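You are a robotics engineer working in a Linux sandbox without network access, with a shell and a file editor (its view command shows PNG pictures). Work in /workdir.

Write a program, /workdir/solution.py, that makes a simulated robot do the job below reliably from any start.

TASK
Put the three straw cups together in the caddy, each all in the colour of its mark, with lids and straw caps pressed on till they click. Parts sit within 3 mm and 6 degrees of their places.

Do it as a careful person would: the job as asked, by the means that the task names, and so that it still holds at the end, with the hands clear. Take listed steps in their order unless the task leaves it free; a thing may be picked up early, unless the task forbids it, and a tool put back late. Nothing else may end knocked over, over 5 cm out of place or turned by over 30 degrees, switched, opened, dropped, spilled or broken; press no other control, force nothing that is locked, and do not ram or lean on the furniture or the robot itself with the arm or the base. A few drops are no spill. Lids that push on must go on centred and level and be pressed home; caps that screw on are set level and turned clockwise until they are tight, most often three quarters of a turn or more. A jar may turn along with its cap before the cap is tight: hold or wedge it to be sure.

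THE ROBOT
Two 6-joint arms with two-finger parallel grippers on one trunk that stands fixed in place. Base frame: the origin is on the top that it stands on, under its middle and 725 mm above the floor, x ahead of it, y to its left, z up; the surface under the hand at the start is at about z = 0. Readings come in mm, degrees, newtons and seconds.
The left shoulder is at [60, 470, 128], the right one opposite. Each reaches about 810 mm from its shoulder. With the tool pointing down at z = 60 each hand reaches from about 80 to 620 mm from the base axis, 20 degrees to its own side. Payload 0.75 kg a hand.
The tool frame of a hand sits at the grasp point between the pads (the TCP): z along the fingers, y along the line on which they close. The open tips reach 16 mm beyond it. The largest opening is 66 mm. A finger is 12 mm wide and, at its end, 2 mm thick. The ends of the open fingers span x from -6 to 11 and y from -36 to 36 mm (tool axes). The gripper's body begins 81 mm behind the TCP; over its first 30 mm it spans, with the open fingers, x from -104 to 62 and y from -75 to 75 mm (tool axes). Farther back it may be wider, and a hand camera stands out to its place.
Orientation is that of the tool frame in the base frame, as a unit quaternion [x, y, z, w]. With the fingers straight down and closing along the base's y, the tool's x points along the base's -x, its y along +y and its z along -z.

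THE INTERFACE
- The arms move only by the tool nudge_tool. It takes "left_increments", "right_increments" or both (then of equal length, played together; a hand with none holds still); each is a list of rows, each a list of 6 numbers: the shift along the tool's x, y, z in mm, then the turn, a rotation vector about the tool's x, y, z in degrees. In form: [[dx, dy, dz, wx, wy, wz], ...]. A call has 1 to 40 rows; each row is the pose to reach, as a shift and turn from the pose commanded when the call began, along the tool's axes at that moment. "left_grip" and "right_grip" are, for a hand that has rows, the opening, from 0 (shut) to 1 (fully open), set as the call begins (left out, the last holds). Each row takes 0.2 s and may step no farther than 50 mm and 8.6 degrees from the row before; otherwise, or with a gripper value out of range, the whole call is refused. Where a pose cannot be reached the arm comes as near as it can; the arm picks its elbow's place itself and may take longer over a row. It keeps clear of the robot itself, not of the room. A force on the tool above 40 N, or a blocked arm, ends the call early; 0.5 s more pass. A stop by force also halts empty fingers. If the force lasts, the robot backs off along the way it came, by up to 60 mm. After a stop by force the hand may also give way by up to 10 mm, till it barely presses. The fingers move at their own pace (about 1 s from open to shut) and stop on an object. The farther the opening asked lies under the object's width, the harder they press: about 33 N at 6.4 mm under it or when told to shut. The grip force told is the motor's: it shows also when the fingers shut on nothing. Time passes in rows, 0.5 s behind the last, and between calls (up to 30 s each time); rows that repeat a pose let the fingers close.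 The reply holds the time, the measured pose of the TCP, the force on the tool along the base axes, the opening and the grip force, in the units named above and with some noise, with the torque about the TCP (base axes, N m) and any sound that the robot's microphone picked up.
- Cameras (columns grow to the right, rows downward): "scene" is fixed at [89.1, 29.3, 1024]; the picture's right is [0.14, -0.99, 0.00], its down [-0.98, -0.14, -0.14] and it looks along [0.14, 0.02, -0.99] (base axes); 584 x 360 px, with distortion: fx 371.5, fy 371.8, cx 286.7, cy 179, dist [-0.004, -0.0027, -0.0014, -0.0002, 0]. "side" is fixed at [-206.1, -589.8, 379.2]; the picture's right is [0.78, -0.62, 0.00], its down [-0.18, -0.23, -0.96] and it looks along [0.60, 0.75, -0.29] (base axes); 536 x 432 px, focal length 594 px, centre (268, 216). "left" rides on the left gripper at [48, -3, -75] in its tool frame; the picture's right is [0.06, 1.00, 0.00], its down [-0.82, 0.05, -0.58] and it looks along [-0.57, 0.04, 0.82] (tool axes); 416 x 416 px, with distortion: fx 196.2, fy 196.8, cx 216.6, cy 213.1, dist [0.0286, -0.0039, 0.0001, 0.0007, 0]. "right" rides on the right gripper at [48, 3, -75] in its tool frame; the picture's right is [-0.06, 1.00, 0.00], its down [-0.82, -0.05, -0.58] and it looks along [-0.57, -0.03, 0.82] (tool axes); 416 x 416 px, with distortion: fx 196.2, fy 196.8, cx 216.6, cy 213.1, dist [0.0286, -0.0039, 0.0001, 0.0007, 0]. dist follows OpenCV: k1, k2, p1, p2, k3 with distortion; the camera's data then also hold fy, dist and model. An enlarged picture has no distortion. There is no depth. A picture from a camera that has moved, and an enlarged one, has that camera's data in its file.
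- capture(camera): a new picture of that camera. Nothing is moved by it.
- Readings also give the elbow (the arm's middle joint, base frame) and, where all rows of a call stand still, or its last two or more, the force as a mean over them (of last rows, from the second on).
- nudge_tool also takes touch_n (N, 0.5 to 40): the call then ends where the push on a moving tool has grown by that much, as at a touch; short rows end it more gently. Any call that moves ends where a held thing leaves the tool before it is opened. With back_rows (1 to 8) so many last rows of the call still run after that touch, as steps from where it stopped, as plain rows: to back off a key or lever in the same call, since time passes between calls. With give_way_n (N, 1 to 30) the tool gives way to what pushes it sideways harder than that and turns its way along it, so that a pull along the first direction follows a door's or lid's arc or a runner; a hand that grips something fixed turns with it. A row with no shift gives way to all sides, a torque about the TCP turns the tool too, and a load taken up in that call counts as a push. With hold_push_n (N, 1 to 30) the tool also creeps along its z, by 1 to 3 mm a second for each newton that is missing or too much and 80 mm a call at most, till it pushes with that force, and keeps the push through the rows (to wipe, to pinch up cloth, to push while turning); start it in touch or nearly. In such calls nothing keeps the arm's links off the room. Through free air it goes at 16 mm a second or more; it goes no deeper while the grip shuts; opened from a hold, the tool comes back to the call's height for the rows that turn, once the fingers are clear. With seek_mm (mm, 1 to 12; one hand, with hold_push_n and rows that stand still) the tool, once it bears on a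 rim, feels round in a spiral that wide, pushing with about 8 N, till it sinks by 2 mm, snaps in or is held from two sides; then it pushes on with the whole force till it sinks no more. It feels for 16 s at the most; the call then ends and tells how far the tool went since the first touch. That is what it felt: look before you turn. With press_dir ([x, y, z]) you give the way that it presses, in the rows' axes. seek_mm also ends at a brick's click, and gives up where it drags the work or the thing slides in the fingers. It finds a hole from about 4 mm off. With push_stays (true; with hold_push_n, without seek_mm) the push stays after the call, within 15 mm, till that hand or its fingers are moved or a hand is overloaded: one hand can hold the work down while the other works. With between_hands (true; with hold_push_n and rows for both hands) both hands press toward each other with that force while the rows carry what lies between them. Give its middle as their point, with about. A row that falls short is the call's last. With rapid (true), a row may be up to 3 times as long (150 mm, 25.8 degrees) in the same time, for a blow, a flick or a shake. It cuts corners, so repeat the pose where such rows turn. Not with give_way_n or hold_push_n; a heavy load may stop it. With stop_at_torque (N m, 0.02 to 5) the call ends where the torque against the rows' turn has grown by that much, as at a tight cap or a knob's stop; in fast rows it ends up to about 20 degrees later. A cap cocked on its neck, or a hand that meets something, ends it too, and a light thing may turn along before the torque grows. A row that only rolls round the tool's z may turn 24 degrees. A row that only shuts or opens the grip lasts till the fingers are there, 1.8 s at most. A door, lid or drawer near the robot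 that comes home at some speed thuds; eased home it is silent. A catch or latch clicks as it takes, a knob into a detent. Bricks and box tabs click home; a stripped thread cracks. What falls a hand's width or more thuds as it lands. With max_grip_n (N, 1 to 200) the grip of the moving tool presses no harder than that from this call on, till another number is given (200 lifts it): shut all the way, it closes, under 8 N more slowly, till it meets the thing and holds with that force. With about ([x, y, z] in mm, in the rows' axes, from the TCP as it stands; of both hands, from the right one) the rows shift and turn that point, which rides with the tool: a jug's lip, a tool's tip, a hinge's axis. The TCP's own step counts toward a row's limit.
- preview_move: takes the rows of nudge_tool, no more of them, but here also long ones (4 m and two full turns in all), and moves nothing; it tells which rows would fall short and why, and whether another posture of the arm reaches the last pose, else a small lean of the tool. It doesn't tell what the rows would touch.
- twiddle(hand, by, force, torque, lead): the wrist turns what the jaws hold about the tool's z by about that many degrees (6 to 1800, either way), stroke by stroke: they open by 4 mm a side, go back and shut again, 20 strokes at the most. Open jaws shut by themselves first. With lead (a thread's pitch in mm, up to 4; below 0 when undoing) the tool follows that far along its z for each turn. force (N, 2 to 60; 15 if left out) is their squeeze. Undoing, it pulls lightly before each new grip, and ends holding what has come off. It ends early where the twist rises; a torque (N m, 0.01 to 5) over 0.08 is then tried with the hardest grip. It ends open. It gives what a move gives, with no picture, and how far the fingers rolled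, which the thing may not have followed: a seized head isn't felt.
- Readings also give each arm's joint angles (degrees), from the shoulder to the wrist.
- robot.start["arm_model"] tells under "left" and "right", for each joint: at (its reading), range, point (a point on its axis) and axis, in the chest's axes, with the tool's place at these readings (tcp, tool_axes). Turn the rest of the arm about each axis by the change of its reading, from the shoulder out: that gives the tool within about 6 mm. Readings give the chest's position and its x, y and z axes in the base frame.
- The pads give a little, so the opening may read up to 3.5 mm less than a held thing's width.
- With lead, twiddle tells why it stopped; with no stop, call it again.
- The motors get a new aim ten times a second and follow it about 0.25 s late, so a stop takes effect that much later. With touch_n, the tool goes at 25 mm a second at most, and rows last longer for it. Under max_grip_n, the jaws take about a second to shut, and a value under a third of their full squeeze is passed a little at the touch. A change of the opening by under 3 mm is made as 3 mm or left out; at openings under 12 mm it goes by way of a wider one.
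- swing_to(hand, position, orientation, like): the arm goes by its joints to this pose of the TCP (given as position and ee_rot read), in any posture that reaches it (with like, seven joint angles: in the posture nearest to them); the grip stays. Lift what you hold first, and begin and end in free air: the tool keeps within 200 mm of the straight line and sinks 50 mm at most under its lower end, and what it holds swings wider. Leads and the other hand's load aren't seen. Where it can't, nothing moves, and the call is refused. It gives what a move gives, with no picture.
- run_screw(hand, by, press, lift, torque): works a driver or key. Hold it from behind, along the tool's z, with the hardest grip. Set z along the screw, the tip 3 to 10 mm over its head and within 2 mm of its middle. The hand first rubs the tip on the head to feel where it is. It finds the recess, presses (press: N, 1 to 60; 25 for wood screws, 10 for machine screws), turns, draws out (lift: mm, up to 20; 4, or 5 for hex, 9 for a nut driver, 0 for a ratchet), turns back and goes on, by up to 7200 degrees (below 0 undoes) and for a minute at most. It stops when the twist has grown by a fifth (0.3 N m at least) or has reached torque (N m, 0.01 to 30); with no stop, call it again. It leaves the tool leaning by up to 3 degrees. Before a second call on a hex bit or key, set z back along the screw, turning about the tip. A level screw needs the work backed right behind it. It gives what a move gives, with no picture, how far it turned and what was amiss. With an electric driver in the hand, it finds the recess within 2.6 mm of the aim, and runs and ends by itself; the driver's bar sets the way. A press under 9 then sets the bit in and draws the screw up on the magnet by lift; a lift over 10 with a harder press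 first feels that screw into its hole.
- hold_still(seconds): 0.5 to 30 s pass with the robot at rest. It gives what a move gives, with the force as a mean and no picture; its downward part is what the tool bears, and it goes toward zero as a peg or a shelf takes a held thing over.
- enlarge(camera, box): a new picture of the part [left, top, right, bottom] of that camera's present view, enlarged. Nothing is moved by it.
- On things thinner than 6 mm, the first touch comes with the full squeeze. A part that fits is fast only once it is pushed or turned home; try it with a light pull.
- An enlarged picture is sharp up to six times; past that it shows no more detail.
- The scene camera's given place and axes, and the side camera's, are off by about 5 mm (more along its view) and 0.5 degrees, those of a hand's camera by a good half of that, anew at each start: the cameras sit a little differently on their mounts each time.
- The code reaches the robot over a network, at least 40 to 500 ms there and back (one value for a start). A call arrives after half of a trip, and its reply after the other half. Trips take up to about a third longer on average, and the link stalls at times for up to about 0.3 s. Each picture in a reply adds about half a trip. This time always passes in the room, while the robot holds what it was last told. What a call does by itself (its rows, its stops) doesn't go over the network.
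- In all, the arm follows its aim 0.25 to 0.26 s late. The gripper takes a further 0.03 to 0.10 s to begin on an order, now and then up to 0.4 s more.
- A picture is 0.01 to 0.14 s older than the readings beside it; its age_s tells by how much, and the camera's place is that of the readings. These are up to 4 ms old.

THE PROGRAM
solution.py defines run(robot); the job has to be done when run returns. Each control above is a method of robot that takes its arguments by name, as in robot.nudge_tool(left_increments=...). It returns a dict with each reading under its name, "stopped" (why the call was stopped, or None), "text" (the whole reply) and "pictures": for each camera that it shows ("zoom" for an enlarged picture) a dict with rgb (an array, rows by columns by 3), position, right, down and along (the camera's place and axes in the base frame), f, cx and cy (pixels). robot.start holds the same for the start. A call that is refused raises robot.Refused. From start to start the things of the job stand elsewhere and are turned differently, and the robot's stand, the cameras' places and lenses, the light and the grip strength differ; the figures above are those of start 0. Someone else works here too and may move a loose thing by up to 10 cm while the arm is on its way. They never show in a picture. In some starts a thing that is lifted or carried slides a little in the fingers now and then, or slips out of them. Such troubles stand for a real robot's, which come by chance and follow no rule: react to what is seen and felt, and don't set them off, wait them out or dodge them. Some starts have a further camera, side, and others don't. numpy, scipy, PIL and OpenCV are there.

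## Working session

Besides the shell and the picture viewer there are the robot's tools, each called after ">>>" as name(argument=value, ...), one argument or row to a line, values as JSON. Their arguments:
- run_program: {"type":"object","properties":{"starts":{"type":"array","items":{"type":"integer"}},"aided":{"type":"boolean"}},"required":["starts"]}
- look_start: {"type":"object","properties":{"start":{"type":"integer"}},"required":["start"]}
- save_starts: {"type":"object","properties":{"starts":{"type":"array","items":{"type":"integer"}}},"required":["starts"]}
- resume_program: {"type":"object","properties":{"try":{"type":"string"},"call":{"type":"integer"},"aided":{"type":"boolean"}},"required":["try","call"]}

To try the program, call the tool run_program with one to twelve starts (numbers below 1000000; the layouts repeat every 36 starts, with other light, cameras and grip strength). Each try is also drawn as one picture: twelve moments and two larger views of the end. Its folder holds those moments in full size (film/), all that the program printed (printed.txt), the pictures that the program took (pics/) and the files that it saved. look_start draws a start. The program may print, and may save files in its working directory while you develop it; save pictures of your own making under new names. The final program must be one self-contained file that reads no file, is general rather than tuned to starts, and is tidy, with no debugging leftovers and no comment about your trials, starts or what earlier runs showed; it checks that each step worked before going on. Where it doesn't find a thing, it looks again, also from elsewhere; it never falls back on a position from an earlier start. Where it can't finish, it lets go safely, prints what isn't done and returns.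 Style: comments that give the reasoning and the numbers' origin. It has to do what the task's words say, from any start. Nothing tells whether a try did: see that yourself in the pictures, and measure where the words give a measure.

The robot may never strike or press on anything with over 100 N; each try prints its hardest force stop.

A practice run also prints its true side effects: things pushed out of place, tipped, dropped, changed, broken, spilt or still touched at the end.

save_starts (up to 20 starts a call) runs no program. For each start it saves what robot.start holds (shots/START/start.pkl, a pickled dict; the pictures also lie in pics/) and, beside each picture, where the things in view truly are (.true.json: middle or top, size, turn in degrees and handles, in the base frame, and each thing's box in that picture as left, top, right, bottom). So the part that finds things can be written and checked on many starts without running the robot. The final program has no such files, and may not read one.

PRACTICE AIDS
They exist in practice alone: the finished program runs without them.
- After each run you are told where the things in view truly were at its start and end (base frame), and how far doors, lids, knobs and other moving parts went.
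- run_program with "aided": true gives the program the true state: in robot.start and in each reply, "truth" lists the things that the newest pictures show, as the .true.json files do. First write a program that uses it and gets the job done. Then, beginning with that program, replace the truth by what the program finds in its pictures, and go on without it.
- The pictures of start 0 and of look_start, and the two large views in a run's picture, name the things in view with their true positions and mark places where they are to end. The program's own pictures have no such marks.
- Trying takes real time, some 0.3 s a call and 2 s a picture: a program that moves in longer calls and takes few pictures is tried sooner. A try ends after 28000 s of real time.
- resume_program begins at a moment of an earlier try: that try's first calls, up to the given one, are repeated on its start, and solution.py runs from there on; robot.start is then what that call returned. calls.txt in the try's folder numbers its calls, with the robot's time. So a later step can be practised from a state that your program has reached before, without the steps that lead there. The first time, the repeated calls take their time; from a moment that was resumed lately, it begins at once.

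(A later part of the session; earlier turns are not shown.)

View /workdir/dev/ov0.png

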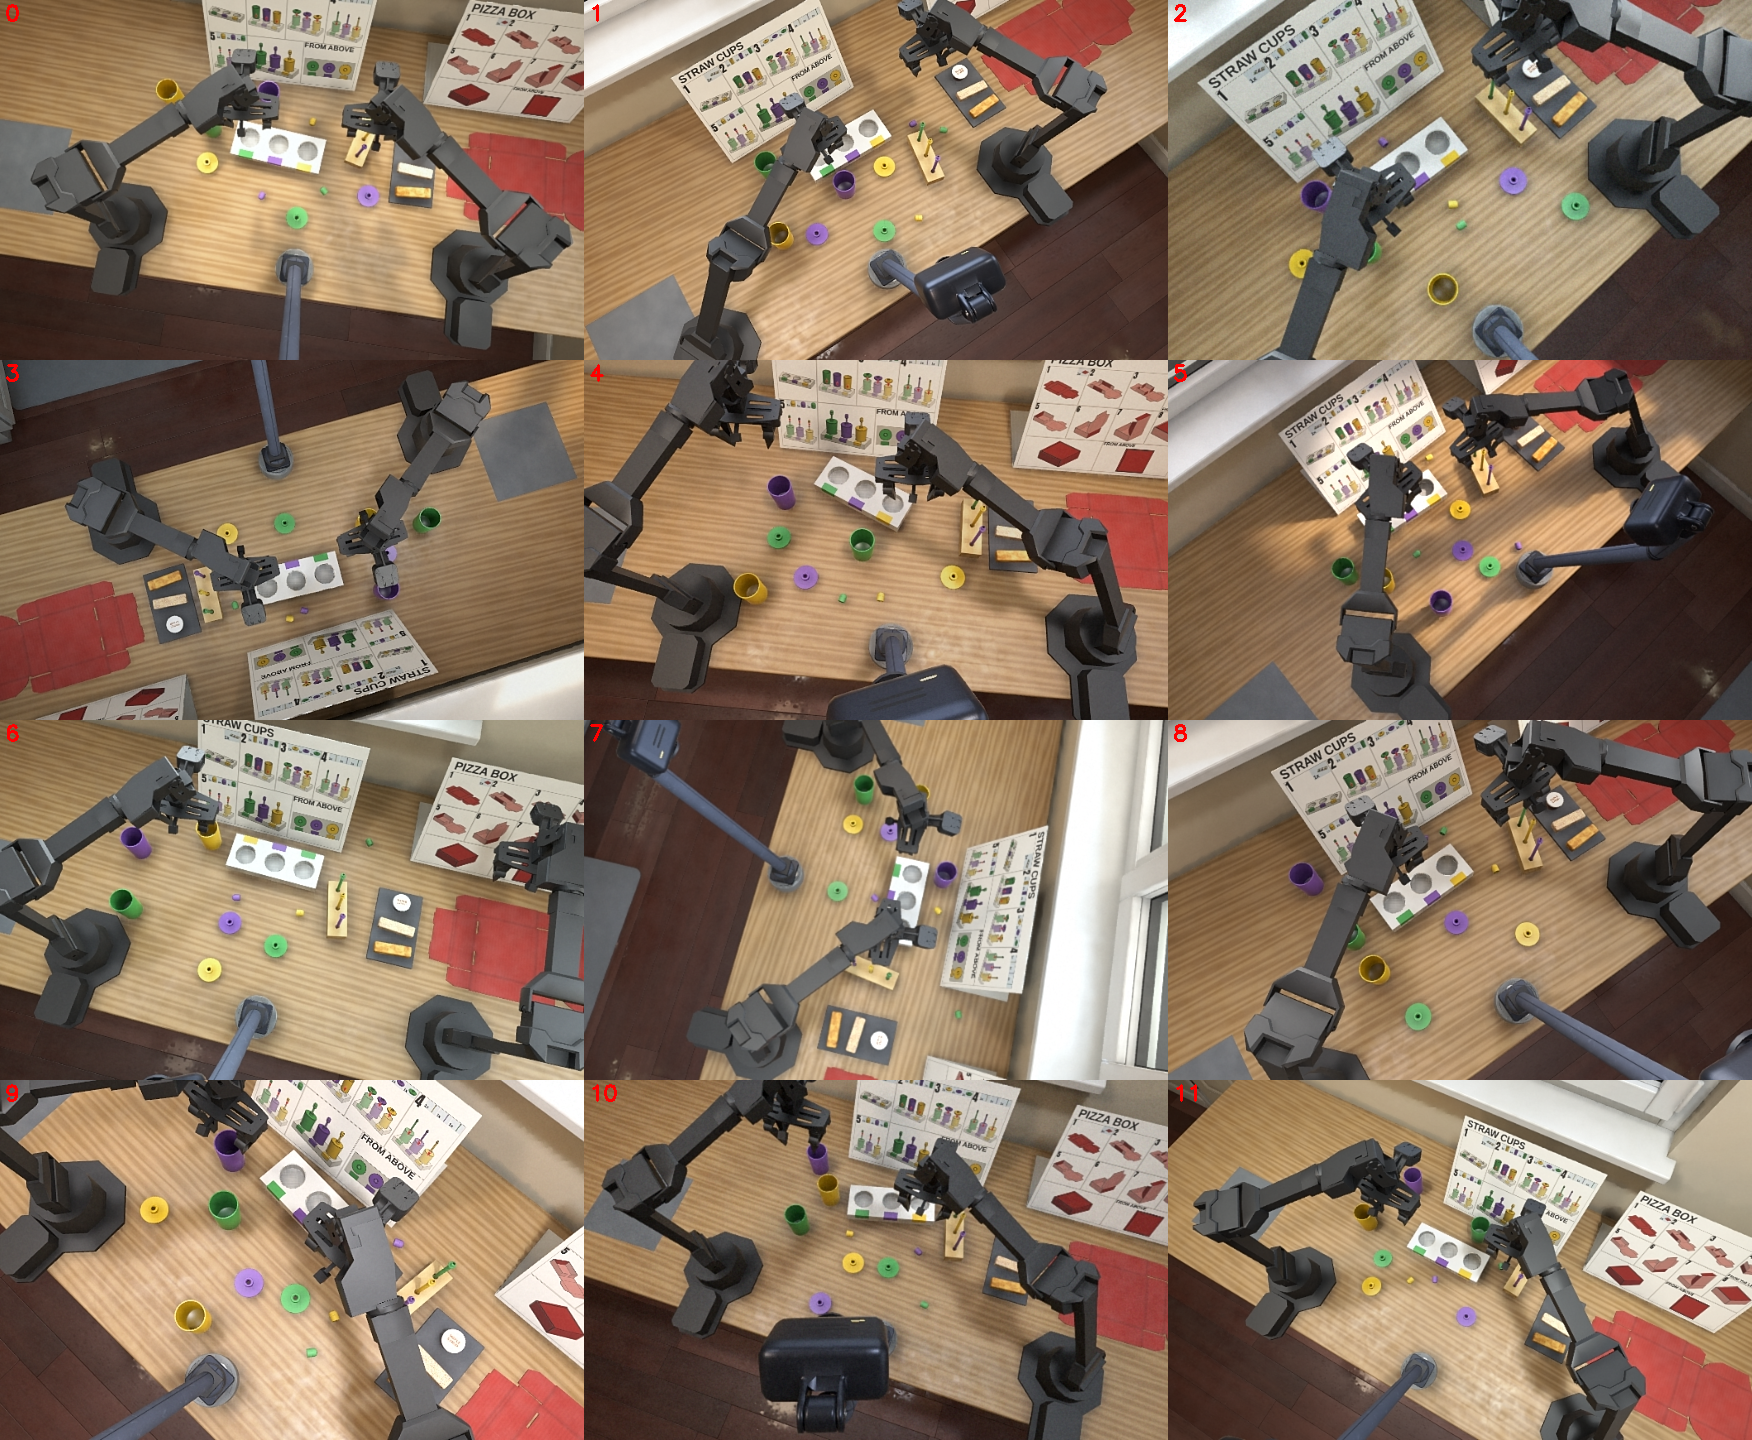

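View /workdir/dev/ov1.png

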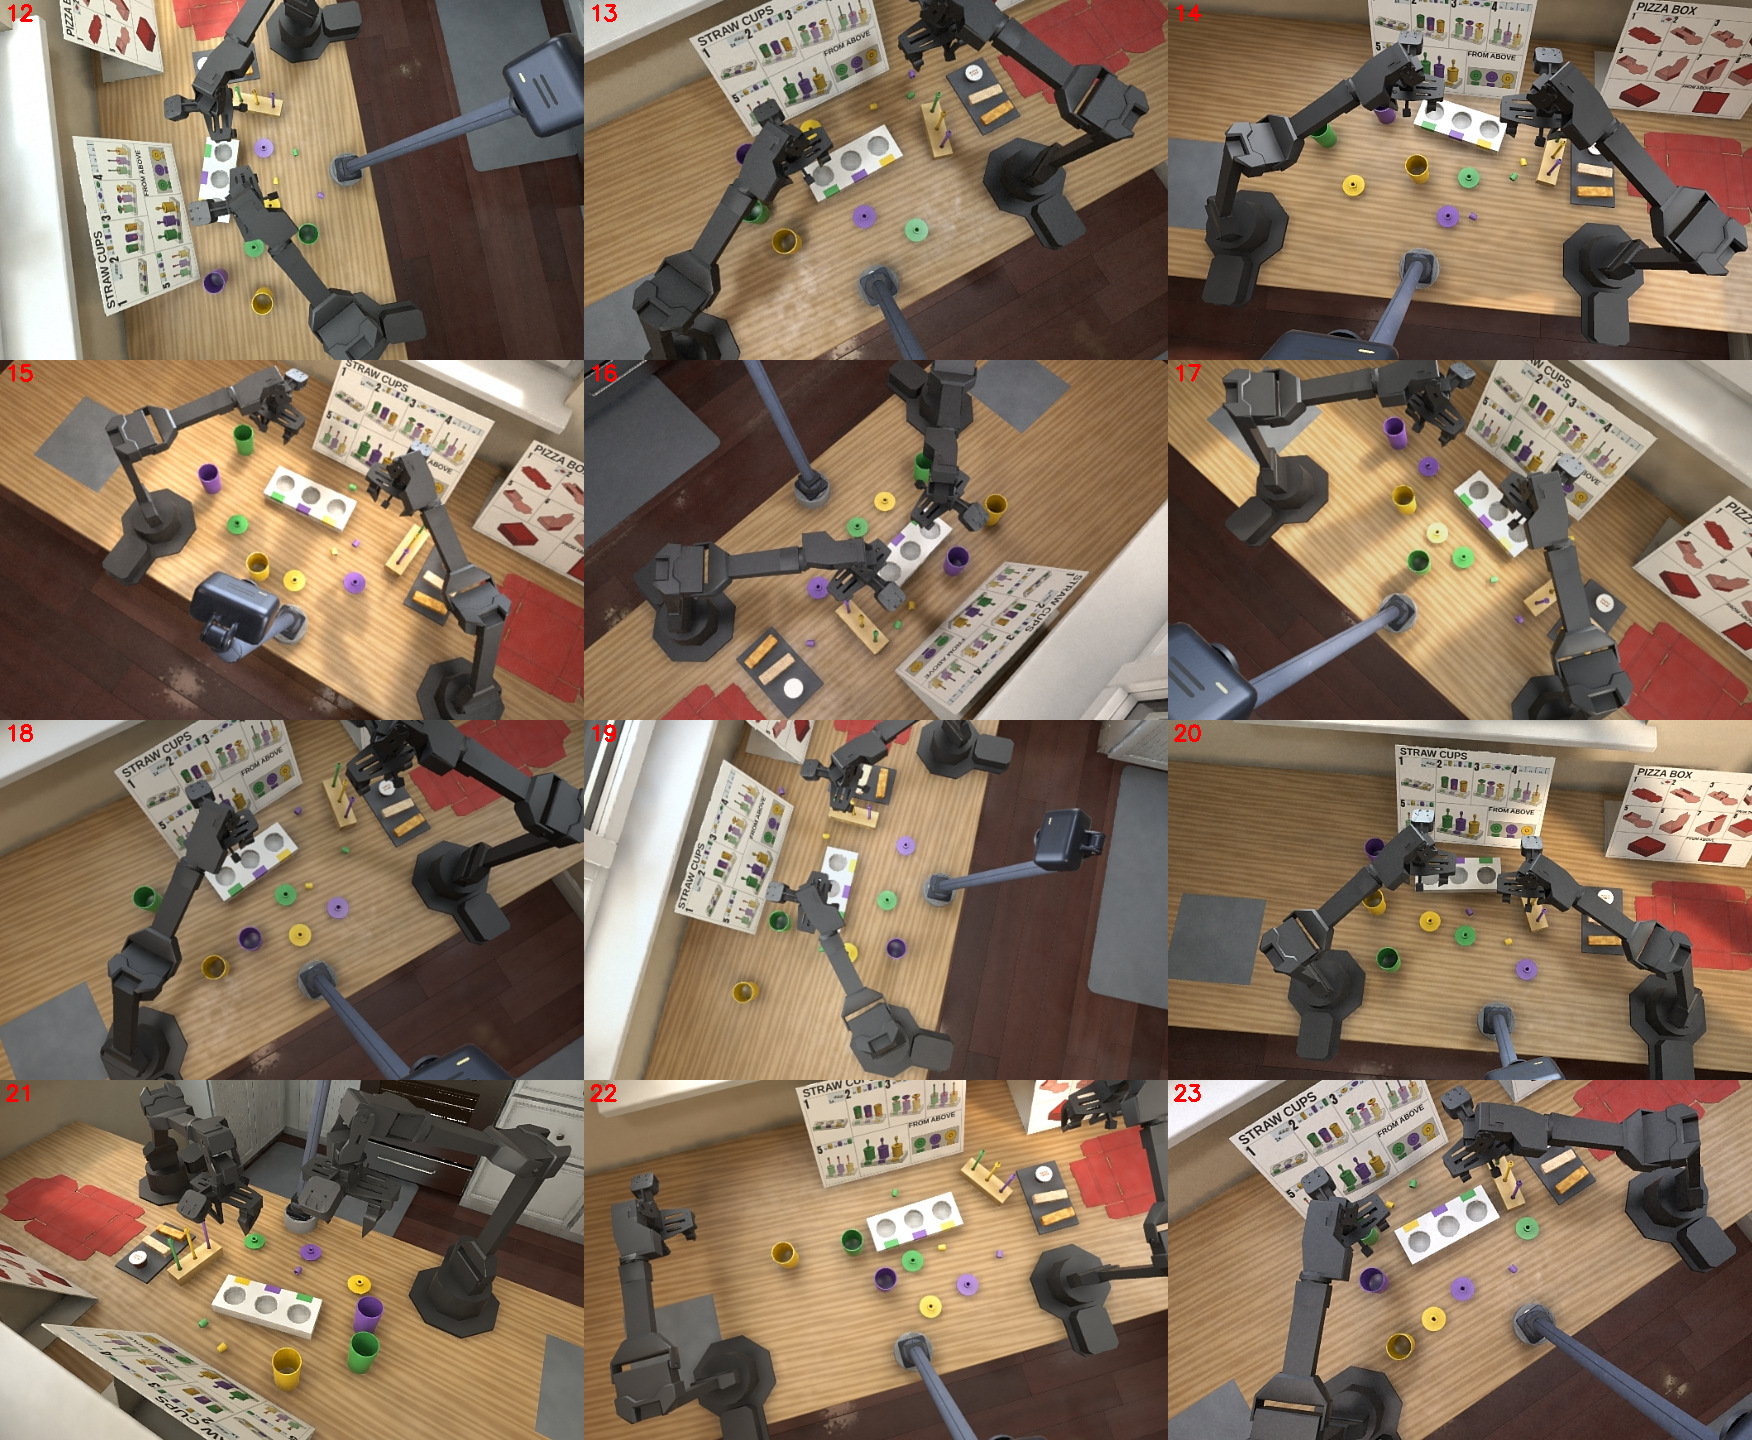

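```bash
cd /workdir; cat > solution.py <<'E'
import numpy as np
def run(robot):
    print(robot.start['text'])
    def z(cam, box):
        r = robot.enlarge(camera=cam, box=box)
        print(r['text']); print({k:(v if k!='rgb' else v.shape) for k,v in r['pictures']['zoom'].items()})
    z('scene',[190,0,380,135])
    z('scene',[195,5,290,70])
    z('scene',[280,20,375,90])
    z('scene',[195,55,290,125])
    z('scene',[275,65,370,135])
    z('side',[100,100,400,400])
    z('side',[200,200,300,300])
    z('side',[300,200,400,300])
    z('side',[200,300,300,400])
    z('side',[300,300,400,400])
    r=robot.capture(camera='left'); print(r['text'], r.keys())
    r=robot.nudge_tool(left_increments=[[0,0,-10,0,0,0]]); print(r['text'], r.keys(), r['pictures'].keys())
    r=robot.preview_move(left_increments=[[0,0,-10,0,0,0],[0,0,-800,0,0,0]]); print(r)
    print([a for a in dir(robot)])
E
```

```text
(no output)
```

>>> run_program(
  starts=[6],
  aided=true,
)

```text
start 6: the program ran to its end; ended at 6 s after 13 calls; force stops 0; side effects: none; picture: runs/003_start6/film.png
truly, at the start (base frame, mm): cup caddy middle [407.0, 57.0, 16.0], turned 88.0 degrees; green beaker middle [189.0, 395.0, 44.0], turned -69.0 degrees; green straw middle [365.0, -125.0, 75.0], turned 11.0 degrees; purple beaker middle [358.0, 429.0, 44.0], turned 53.0 degrees; purple straw middle [266.0, -145.0, 75.0], turned 11.0 degrees; yellow beaker middle [432.0, 247.0, 44.0], turned 96.0 degrees; yellow straw middle [316.0, -135.0, 75.0], turned 11.0 degrees; green beaker lid middle [184.0, -1.0, 11.0], turned -14.0 degrees; green straw cap middle [534.0, -183.0, 9.0], turned 34.0 degrees; purple beaker lid middle [215.0, 131.0, 11.0], turned -52.0 degrees; purple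 straw cap middle [286.0, 135.0, 9.0], turned 103.0 degrees; yellow beaker lid middle [84.0, 147.0, 11.0], turned -56.0 degrees; yellow straw cap middle [286.0, -42.0, 9.0], turned -83.0 degrees; red pizza box left front ear middle [422.0, -476.0, 2.0], turned to -0.0 degrees (shut 90.0, open 0.0); red pizza box front wall middle [320.0, -476.0, 2.0], turned to -0.0 degrees (shut 90.0, open 0.0); red pizza box wall top middle [320.0, -447.0, 2.0], turned to -0.0 degrees (shut 90.0, open 0.0)
truly, at the end (base frame, mm): cup caddy middle [407.0, 57.0, 16.0], turned 88.0 degrees; green beaker middle [189.0, 395.0, 44.0], turned -69.0 degrees; green straw middle [365.0, -125.0, 75.0], turned 11.0 degrees; purple beaker middle [358.0, 429.0, 44.0], turned 53.0 degrees; purple straw middle [266.0, -145.0, 75.0], turned 11.0 degrees; yellow beaker middle [432.0, 247.0, 44.0], turned 96.0 degrees; yellow straw middle [316.0, -135.0, 75.0], turned 11.0 degrees; green beaker lid middle [184.0, -1.0, 11.0], turned -14.0 degrees; green straw cap middle [534.0, -183.0, 9.0], turned 34.0 degrees; purple beaker lid middle [215.0, 131.0, 11.0], turned -52.0 degrees; purple straw cap middle [286.0, 135.0, 9.0], turned 103.0 degrees; yellow beaker lid middle [84.0, 147.0, 11.0], turned -56.0 degrees; yellow straw cap middle [286.0, -42.0, 9.0], turned -83.0 degrees; red pizza box left front ear middle [422.0, -476.0, 2.0], turned to -0.0 degrees (shut 90.0, open 0.0); red pizza box front wall middle [320.0, -476.0, 2.0], turned to -0.0 degrees (shut 90.0, open 0.0); red pizza box wall top middle [320.0, -447.0, 2.0], turned to -0.0 degrees (shut 90.0, open 0.0)
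truly, parts that move: red pizza box left front ear turns from 90 (shut) to 0 (open) degrees: -0 at the start, -0 to -0 on the way, -0 at the end; red pizza box front wall turns from 90 (shut) to 0 (open) degrees: -0 at the start, -0 to -0 on the way, -0 at the end; red pizza box wall top turns from 90 (shut) to 0 (open) degrees: -0 at the start, -0 to -0 on the way, -0 at the end
 0, 'foot_top_z': [5.0, 145.0]}, {'name': 'purple beaker', 'centre': [358.0, 429.0, 44.0], 'size': [60.0, 58.0, 88.0], 'yaw': 53.0, 'tilt': 0, 'foot_top_z': [0.0, 88.0]}, {'name': 'purple straw', 'centre': [266.0, -145.0, 75.0], 'size': [14.0, 14.0, 140.0], 'yaw': 11.0, 'tilt': 0, 'foot_top_z': [5.0, 145.0]}, {'name': 'yellow beaker', 'centre': [432.0, 247.0, 44.0], 'size': [60.0, 58.0, 88.0], 'yaw': 96.0, 'tilt': 0, 'foot_top_z': [0.0, 88.0]}, {'name': 'yellow straw', 'centre': [316.0, -135.0, 75.0], 'size': [14.0, 14.0, 140.0], 'yaw': 11.0, 'tilt': 0, 'foot_top_z': [5.0, 145.0]}, {'name': 'green beaker lid', 'centre': [184.0, -1.0, 11.0], 'size': [60.0, 60.0, 21.0], 'yaw': -14.0, 'tilt': 0, 'foot_top_z': [0.0, 21.0]}, {'name': 'green straw cap', 'centre': [534.0, -183.0, 9.0], 'size': [17.0, 17.0, 20.0], 'yaw': 34.0, 'tilt': 90, 'foot_top_z': [0.0, 17.0]}, {'name': 'purple beaker lid', 'centre': [215.0, 131.0, 11.0], 'size': [60.0, 60.0, 21.0], 'yaw': -52.0, 'tilt': 0, 'foot_top_z': [0.0, 21.0]}, {'name': 'purple straw cap', 'centre': [286.0, 135.0, 9.0], 'size': [17.0, 17.0, 20.0], 'yaw': 103.0, 'tilt': 90, 'foot_top_z': [0.0, 17.0]}, {'name': 'yellow beaker lid', 'centre': [84.0, 147.0, 11.0], 'size': [60.0, 60.0, 21.0], 'yaw': -56.0, 'tilt': 0, 'foot_top_z': [0.0, 21.0]}, {'name': 'yellow straw cap', 'centre': [286.0, -42.0, 9.0], 'size': [17.0, 17.0, 20.0], 'yaw': -83.0, 'tilt': 90, 'foot_top_z':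 [0.0, 17.0]}, {'name': 'red pizza box left front ear', 'centre': [422.0, -476.0, 2.0], 'handles': [[412.0, -453.0, 2.0]], 'moves': 'turns', 'axis': [1.0, 0.0, 0.0], 'pivot': [423.0, -505.0, 2.0], 'now': -0.0, 'shut_open': [90.0, 0.0]}, {'name': 'red pizza box front wall', 'centre': [320.0, -476.0, 2.0], 'moves': 'turns', 'axis': [1.0, 0.0, 0.0], 'pivot': [320.0, -502.0, 2.0], 'now': -0.0, 'shut_open': [90.0, 0.0]}, {'name': 'red pizza box wall top', 'centre': [320.0, -447.0, 2.0], 'moves': 'turns', 'axis': [1.0, 0.0, 0.0], 'pivot': [320.0, -451.0, 2.0], 'now': -0.0, 'shut_open': [90.0, 0.0]}], 'pictures': {}}
['Refused', '__class__', '__delattr__', '__dict__', '__dir__', '__doc__', '__eq__', '__firstlineno__', '__format__', '__ge__', '__getattr__', '__getattribute__', '__getstate__', '__gt__', '__hash__', '__init__', '__init_subclass__', '__le__', '__lt__', '__module__', '__ne__', '__new__', '__reduce__', '__reduce_ex__', '__repr__', '__setattr__', '__sizeof__', '__static_attributes__', '__str__', '__subclasshook__', '__weakref__', '_answer', '_n', 'start']
```

```bash
cd /workdir; ls -R runs | head -60; cut -c1-600 runs/003_start6/printed.txt | tail -n +18 | head -90; cat runs/003_start6/calls.txt
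```

```text
runs:
003_start6

runs/003_start6:
calls.txt
film
film.png
pics
printed.txt
solution.py

runs/003_start6/film:
00_0s.png
01_0s.png
02_0s.png
03_6s.png
04_6s.png
05_6s.png
06_6s.png
07_6s.png
08_6s.png
09_6s.png
10_6s.png
11_6s.png

runs/003_start6/pics:
000_left.json
000_left.png
000_right.json
000_right.png
000_scene.json
000_scene.png
000_side.json
000_side.png
001_zoom.json
001_zoom.png
002_zoom.json
002_zoom.png
003_zoom.json
003_zoom.png
004_zoom.json
004_zoom.png
005_zoom.json
005_zoom.png
006_zoom.json
006_zoom.png
007_zoom.json
007_zoom.png
008_zoom.json
008_zoom.png
009_zoom.json
009_zoom.png
010_zoom.json
010_zoom.png
011_left.json
011_left.png
chest position: [0.1, -0.0, 128.1]
chest axes: [[1.0, 0.0, 0.0], [0.0, 1.0, 0.0], [0.0, 0.0, 1.0]]
2.67 times; it has an f, cx and cy of its own
{'position': array([ -21.4,  -74.1, 1084.5]), 'right': array([ 0.2353, -0.9719,  0.    ]), 'down': array([-0.9235, -0.2236, -0.3117]), 'along': array([ 0.3029,  0.0733, -0.9502]), 'f': 1125.5, 'cx': 296.4, 'cy': 476.5, 'age_s': 0.079, 'rgb': (359, 584, 3)}
5.55 times; it has an f, cx and cy of its own
{'position': array([ -21.4,  -74.1, 1084.5]), 'right': array([ 0.2353, -0.9719,  0.    ]), 'down': array([-0.9235, -0.2236, -0.3117]), 'along': array([ 0.3029,  0.0733, -0.9502]), 'f': 2340.0, 'cx': 536.7, 'cy': 962.9, 'age_s': 0.101, 'rgb': (359, 584, 3)}
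5.14 times; it has an f, cx and cy of its own
{'position': array([ -21.4,  -74.1, 1084.5]), 'right': array([ 0.2353, -0.9719,  0.    ]), 'down': array([-0.9235, -0.2236, -0.3117]), 'along': array([ 0.3029,  0.0733, -0.9502]), 'f': 2170.9, 'cx': 82.0, 'cy': 816.6, 'age_s': 0.073, 'rgb': (359, 584, 3)}
5.14 times; it has an f, cx and cy of its own
{'position': array([ -21.4,  -74.1, 1084.5]), 'right': array([ 0.2353, -0.9719,  0.    ]), 'down': array([-0.9235, -0.2236, -0.3117]), 'along': array([ 0.3029,  0.0733, -0.9502]), 'f': 2168.3, 'cx': 519.0, 'cy': 636.1, 'age_s': 0.091, 'rgb': (359, 584, 3)}
5.14 times; it has an f, cx and cy of its own
{'position': array([ -21.4,  -74.1, 1084.5]), 'right': array([ 0.2353, -0.9719,  0.    ]), 'down': array([-0.9235, -0.2236, -0.3117]), 'along': array([ 0.3029,  0.0733, -0.9502]), 'f': 2170.9, 'cx': 107.7, 'cy': 585.4, 'age_s': 0.103, 'rgb': (359, 584, 3)}
1.44 times; it has an f, cx and cy of its own
{'position': array([-281.7, -702.7,  508.7]), 'right': array([ 0.7147, -0.6994,  0.    ]), 'down': array([-0.2379, -0.2431, -0.9404]), 'along': array([ 0.6577,  0.6721, -0.3401]), 'f': 660.1, 'cx': 293.9, 'cy': 167.0, 'age_s': 0.063, 'rgb': (432, 536, 3)}
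4.32 times; it has an f, cx and cy of its own
{'position': array([-281.7, -702.7,  508.7]), 'right': array([ 0.7147, -0.6994,  0.    ]), 'down': array([-0.2379, -0.2431, -0.9404]), 'along': array([ 0.6577,  0.6721, -0.3401]), 'f': 1980.2, 'cx': 345.8, 'cy': 69.1, 'age_s': 0.055, 'rgb': (432, 536, 3)}
4.32 times; it has an f, cx and cy of its own
{'position': array([-281.7, -702.7,  508.7]), 'right': array([ 0.7147, -0.6994,  0.    ]), 'down': array([-0.2379, -0.2431, -0.9404]), 'along': array([ 0.6577,  0.6721, -0.3401]), 'f': 1980.2, 'cx': -86.2, 'cy': 69.1, 'age_s': 0.093, 'rgb': (432, 536, 3)}
4.32 times; it has an f, cx and cy of its own
{'position': array([-281.7, -702.7,  508.7]), 'right': array([ 0.7147, -0.6994,  0.    ]), 'down': array([-0.2379, -0.2431, -0.9404]), 'along': array([ 0.6577,  0.6721, -0.3401]), 'f': 1980.2, 'cx': 345.8, 'cy': -362.9, 'age_s': 0.095, 'rgb': (432, 536, 3)}
4.32 times; it has an f, cx and cy of its own
{'position': array([-281.7, -702.7,  508.7]), 'right': array([ 0.7147, -0.6994,  0.    ]), 'down': array([-0.2379, -0.2431, -0.9404]), 'along': array([ 0.6577,  0.6721, -0.3401]), 'f': 1980.2, 'cx': -86.2, 'cy': -362.9, 'age_s': 0.067, 'rgb': (432, 536, 3)}
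taken dict_keys(['stopped', 'text', 'taken', 'truth', 'pictures'])
t: 6.0
left_position: [345.0, 236.5, 270.6]
left_ee_rot: [-0.001, 1.0, 0.002, -0.004]
left_wrist_force: [-9.0, 7.3, -9.5]
left_moment: [-0.12, -0.32, 0.03]
left_gripper_width: 66.1
left_finger_force: 0.1
left_joint angles: [39.2, 2.7, 0.0, 78.6, 0.2, 99.2, 39.3]
left_elbow: [117.0, 423.1, 425.0]
right_position: [396.4, -469.3, 255.3]
right_ee_rot: [0.0, 1.0, 0.001, -0.005]
right_wrist_force: [0.0, 0.6, 0.9]
right_moment: [-0.07, 0.1, -0.04]
right_gripper_width: 66.1
right_finger_force: 0.0
right_joint angles: [0.1, -3.8, 0.0, 89.2, 0.1, 95.2, 0.1]
right_elbow: [100.1, -469.9, 430.7]
left joints allow a turn about the tool's z of: [210.0, -130.0]
chest position: [0.1, -0.0, 128.1]
chest axes: [[1.0, 0.0, 0.0], [0.0, 1.0, 0.0], [0.0, 0.0, 1.0]] dict_keys(['stopped', 'text', 't', 'left_position', 'left_ee_rot', 'left_wrist_force', 'left_moment', 'left_gripper_width', 'left_finger_force', 'left_joint angles', 'left_elbow', 'right_position', 'right_ee_rot', 'right_wrist_force', 'right_moment', 'right_gripper_width', 'right_finger_force', 'right_joint angles', 'right_elbow', "left joints allow a turn about the tool's z of", 'chest position', 'chest axes', 'truth', 'pictures']) dict_keys([])
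{'stopped': None, 'text': 'left hand would fall short: row 2 (row 2: joint 5 at its end (1 is at the shoulder); short by 692.0 mm and 0.0 degrees; no clear posture reaches the last pose from here)', 'left hand would fall short': 'row 2 (row 2: joint 5 at its end (1 is at the shoulder); short by 692.0 mm and 0.0 degrees; no clear posture reaches the last pose from here)', 'truth': [{'name': 'cup caddy', 'centre': [407.0, 57.0, 16.0], 'size': [250.0, 98.0, 32.0], 'yaw': 88.0, 'tilt': 0, 'foot_top_z': [0.0, 32.0]}, {'name': 'green beaker', 'centre': [189.0, 395.0, 44.0], 'size': [60.0, 58.0, 88.0
['Refused', '__class__', '__delattr__', '__dict__', '__dir__', '__doc__', '__eq__', '__firstlineno__', '__format__', '__ge__', '__getattr__', '__getattribute__', '__getstate__', '__gt__', '__hash__', '__init__', '__init_subclass__', '__le__', '__lt__', '__module__', '__ne__', '__new__', '__reduce__', '__reduce_ex__', '__repr__', '__setattr__', '__sizeof__', '__static_attributes__', '__str__', '__subclasshook__', '__weakref__', '_answer', '_n', 'start']
1 0.2 s enlarge
2 0.7 s enlarge
3 1.1 s enlarge
4 1.5 s enlarge
5 2.0 s enlarge
6 2.5 s enlarge
7 2.9 s enlarge
8 3.4 s enlarge
9 3.9 s enlarge
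10 4.3 s enlarge
11 4.8 s capture
12 6.0 s nudge_tool
13 6.3 s preview_move
```

```bash
cd /workdir; cat > dev/mont.py <<'E'
import sys, cv2, numpy as np
def mont(files,out,cols=3,h=None,label=True):
    ims=[cv2.imread(f) for f in files]
    if h: ims=[cv2.resize(i,(int(i.shape[1]*h/i.shape[0]),h),interpolation=cv2.INTER_AREA if h<i.shape[0] else cv2.INTER_CUBIC) for i in ims]
    H=max(i.shape[0] for i in ims);W=max(i.shape[1] for i in ims)
    rows=(len(ims)+cols-1)//cols
    g=np.zeros((rows*H,cols*W,3),np.uint8)
    for k,(i,f) in enumerate(zip(ims,files)):
        if label: cv2.putText(i,f.split('/')[-1][:-4],(3,14),0,0.5,(0,0,255),1)
        g[k//cols*H:k//cols*H+i.shape[0],k%cols*W:k%cols*W+i.shape[1]]=i
    cv2.imwrite(out,g)
if __name__=='__main__':
    out=sys.argv[1];cols=int(sys.argv[2]);h=int(sys.argv[3])
    mont(sys.argv[4:],out,cols,h or None)
E
python3 dev/mont.py dev/m.png 2 540 runs/003_start6/pics/00[2-5]_zoom.png; python3 dev/mont.py dev/m2.png 2 0 runs/003_start6/pics/00[7-9]_zoom.png runs/003_start6/pics/010_zoom.png
```

```text
(no output)
```

View /workdir/dev/m.png

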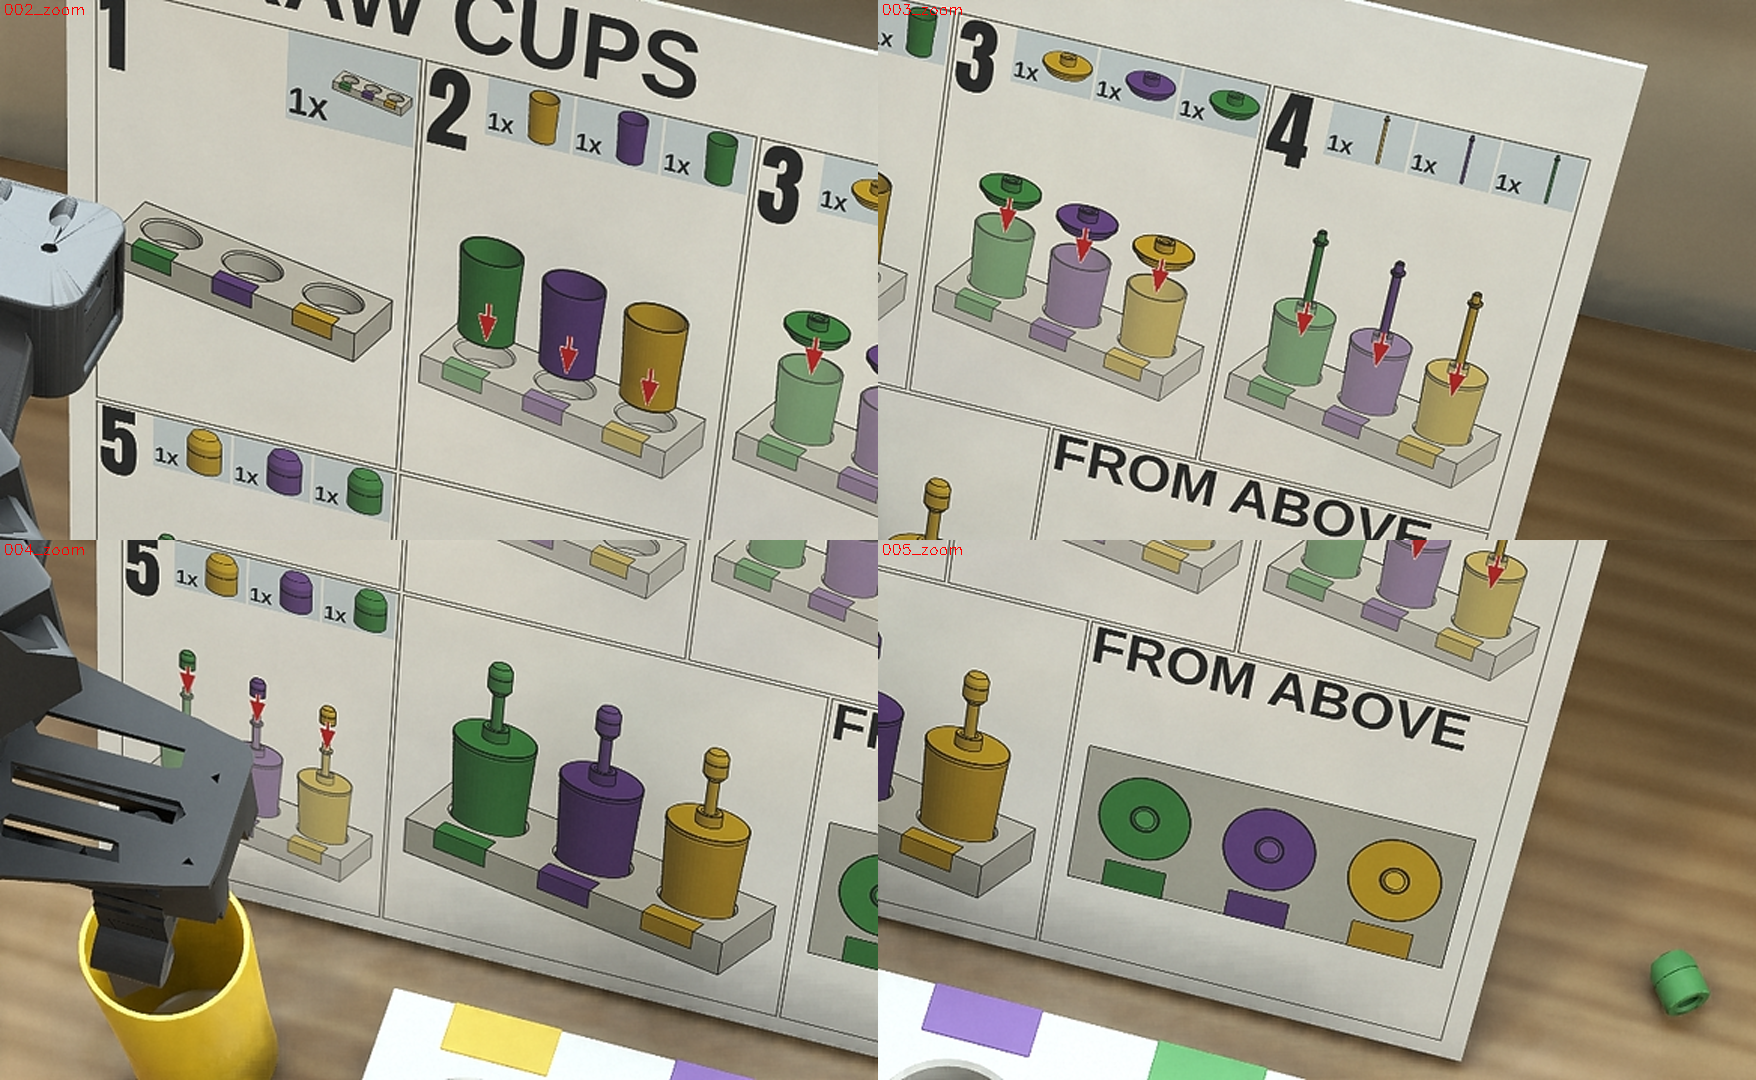

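View /workdir/dev/m2.png

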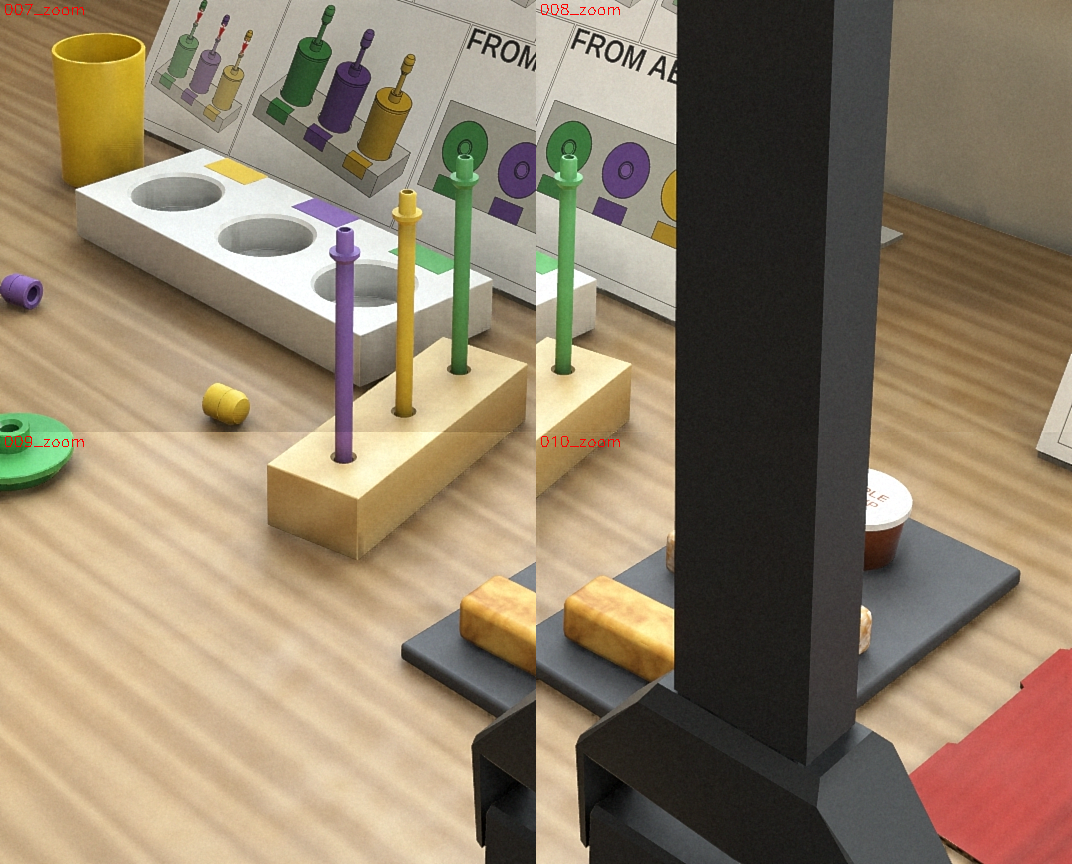

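```bash
cd /workdir; cat > dev/truth.py <<'E'
import pickle, json, numpy as np, glob
def truth(s):
    T={}
    for f in glob.glob(f'/workdir/shots/{s}/pics/*.true.json'):
        for t in json.load(open(f))['things']: T[t['name']]=t
    return T
def start(s): return pickle.load(open(f'/workdir/shots/{s}/start.pkl','rb'))
E
python3 - <<'E'
import sys; sys.path.insert(0,'/workdir/dev')
from truth import *
import matplotlib
E
python3 - <<'E'
import sys; sys.path.insert(0,'/workdir/dev')
from truth import *
import cv2
W=290;H=230
g=np.full((6*H,6*W,3),255,np.uint8)
col={'green':(0,160,0),'purple':(200,0,140),'yellow':(0,190,230)}
A={}
for s in range(36):
    T=truth(s); ox=s%6*W; oy=s//6*H
    P=lambda x,y:(int(ox+W/2-y*0.27),int(oy+H-20-x*0.27))
    cv2.rectangle(g,(ox,oy),(ox+W,oy+H),(0,0,0),1); cv2.putText(g,str(s),(ox+3,oy+15),0,.5,(0,0,255))
    for y in(470,-470): cv2.circle(g,P(60,y),8,(0,0,0),-1)
    cv2.circle(g,P(0,0),12,(90,90,90),-1)
    for n,t in T.items():
        c=t['centre']; k=n.split()[0]
        A.setdefault(n if k not in col else ' '.join(n.split()[1:]),[]).append(c[:2]+[t.get('yaw',0)])
        if k in col:
            if n.endswith('beaker'): cv2.circle(g,P(*c[:2]),8,col[k],2)
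            elif n.endswith('lid'): cv2.circle(g,P(*c[:2]),8,col[k],-1)
            elif n.endswith('cap'):
                cv2.circle(g,P(*c[:2]),3,col[k],-1)
            else: cv2.circle(g,P(*c[:2]),2,col[k],-1)
        elif 'size' in t:
            a=np.radians(t['yaw']);u=np.array([np.cos(a),np.sin(a)]);v=np.array([-u[1],u[0]])
            pts=[P(*(np.array(c[:2])+i*u*t['size'][0]/2+j*v*t['size'][1]/2)) for i,j in((1,1),(1,-1),(-1,-1),(-1,1))]
            cv2.polylines(g,[np.array(pts)],True,(80,80,80),1)
cv2.imwrite('/workdir/dev/lay.png',g)
for n,v in A.items():
    v=np.array(v); print(n,len(v),v.min(0),v.max(0))
print(sorted(int(x[2]) for x in A['cup caddy']))
print(sorted(int(x[2]) for x in A['straw holder']))
E
```

```text
cup caddy 36 [ 304. -104. -176.] [410. 143.  95.]
beaker 108 [  62.  -23. -179.] [532. 429. 179.]
straw 108 [ 157. -372.  -21.] [456. -70.  33.]
beaker lid 108 [  47. -302. -179.] [467. 465. 178.]
straw cap 108 [  72. -393. -179.] [569. 253. 176.]
straw holder 32 [ 206. -328.  -21.] [401. -86.  32.]
syrup tub 22 [ 370. -495.  -90.] [ 370. -295.  -90.]
sugared toast stick 29 [ 305. -495.  -95.] [ 305. -295.  -95.]
straw cup leaflet 13 [573. -89. -92.] [615. 152. -84.]
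golden toast stick 6 [ 245. -445.  -86.] [ 245. -295.  -86.]
red pizza box left front ear 1 [ 422. -476.    0.] [ 422. -476.    0.]
red pizza box front wall 1 [ 320. -476.    0.] [ 320. -476.    0.]
red pizza box wall top 1 [ 320. -447.    0.] [ 320. -447.    0.]
serving slate 3 [ 310. -495.  -90.] [ 310. -445.  -90.]
[-176, -115, -104, -99, -99, -97, -96, -95, -95, -94, -93, -93, -90, -90, -90, -90, -90, -90, -89, -89, -87, -87, -86, -86, -86, -83, -82, -81, -79, -78, -78, -77, 74, 85, 88, 95]
[-21, -21, -20, -19, -16, -16, -15, -13, -12, -11, -11, -11, -10, -10, -9, -8, -7, -6, -6, -5, -5, -2, -2, -2, -2, 1, 2, 12, 19, 19, 31, 32]Traceback (most recent call last):
  File "<stdin>", line 3, in <module>
ModuleNotFoundError: No module named 'matplotlib'
```

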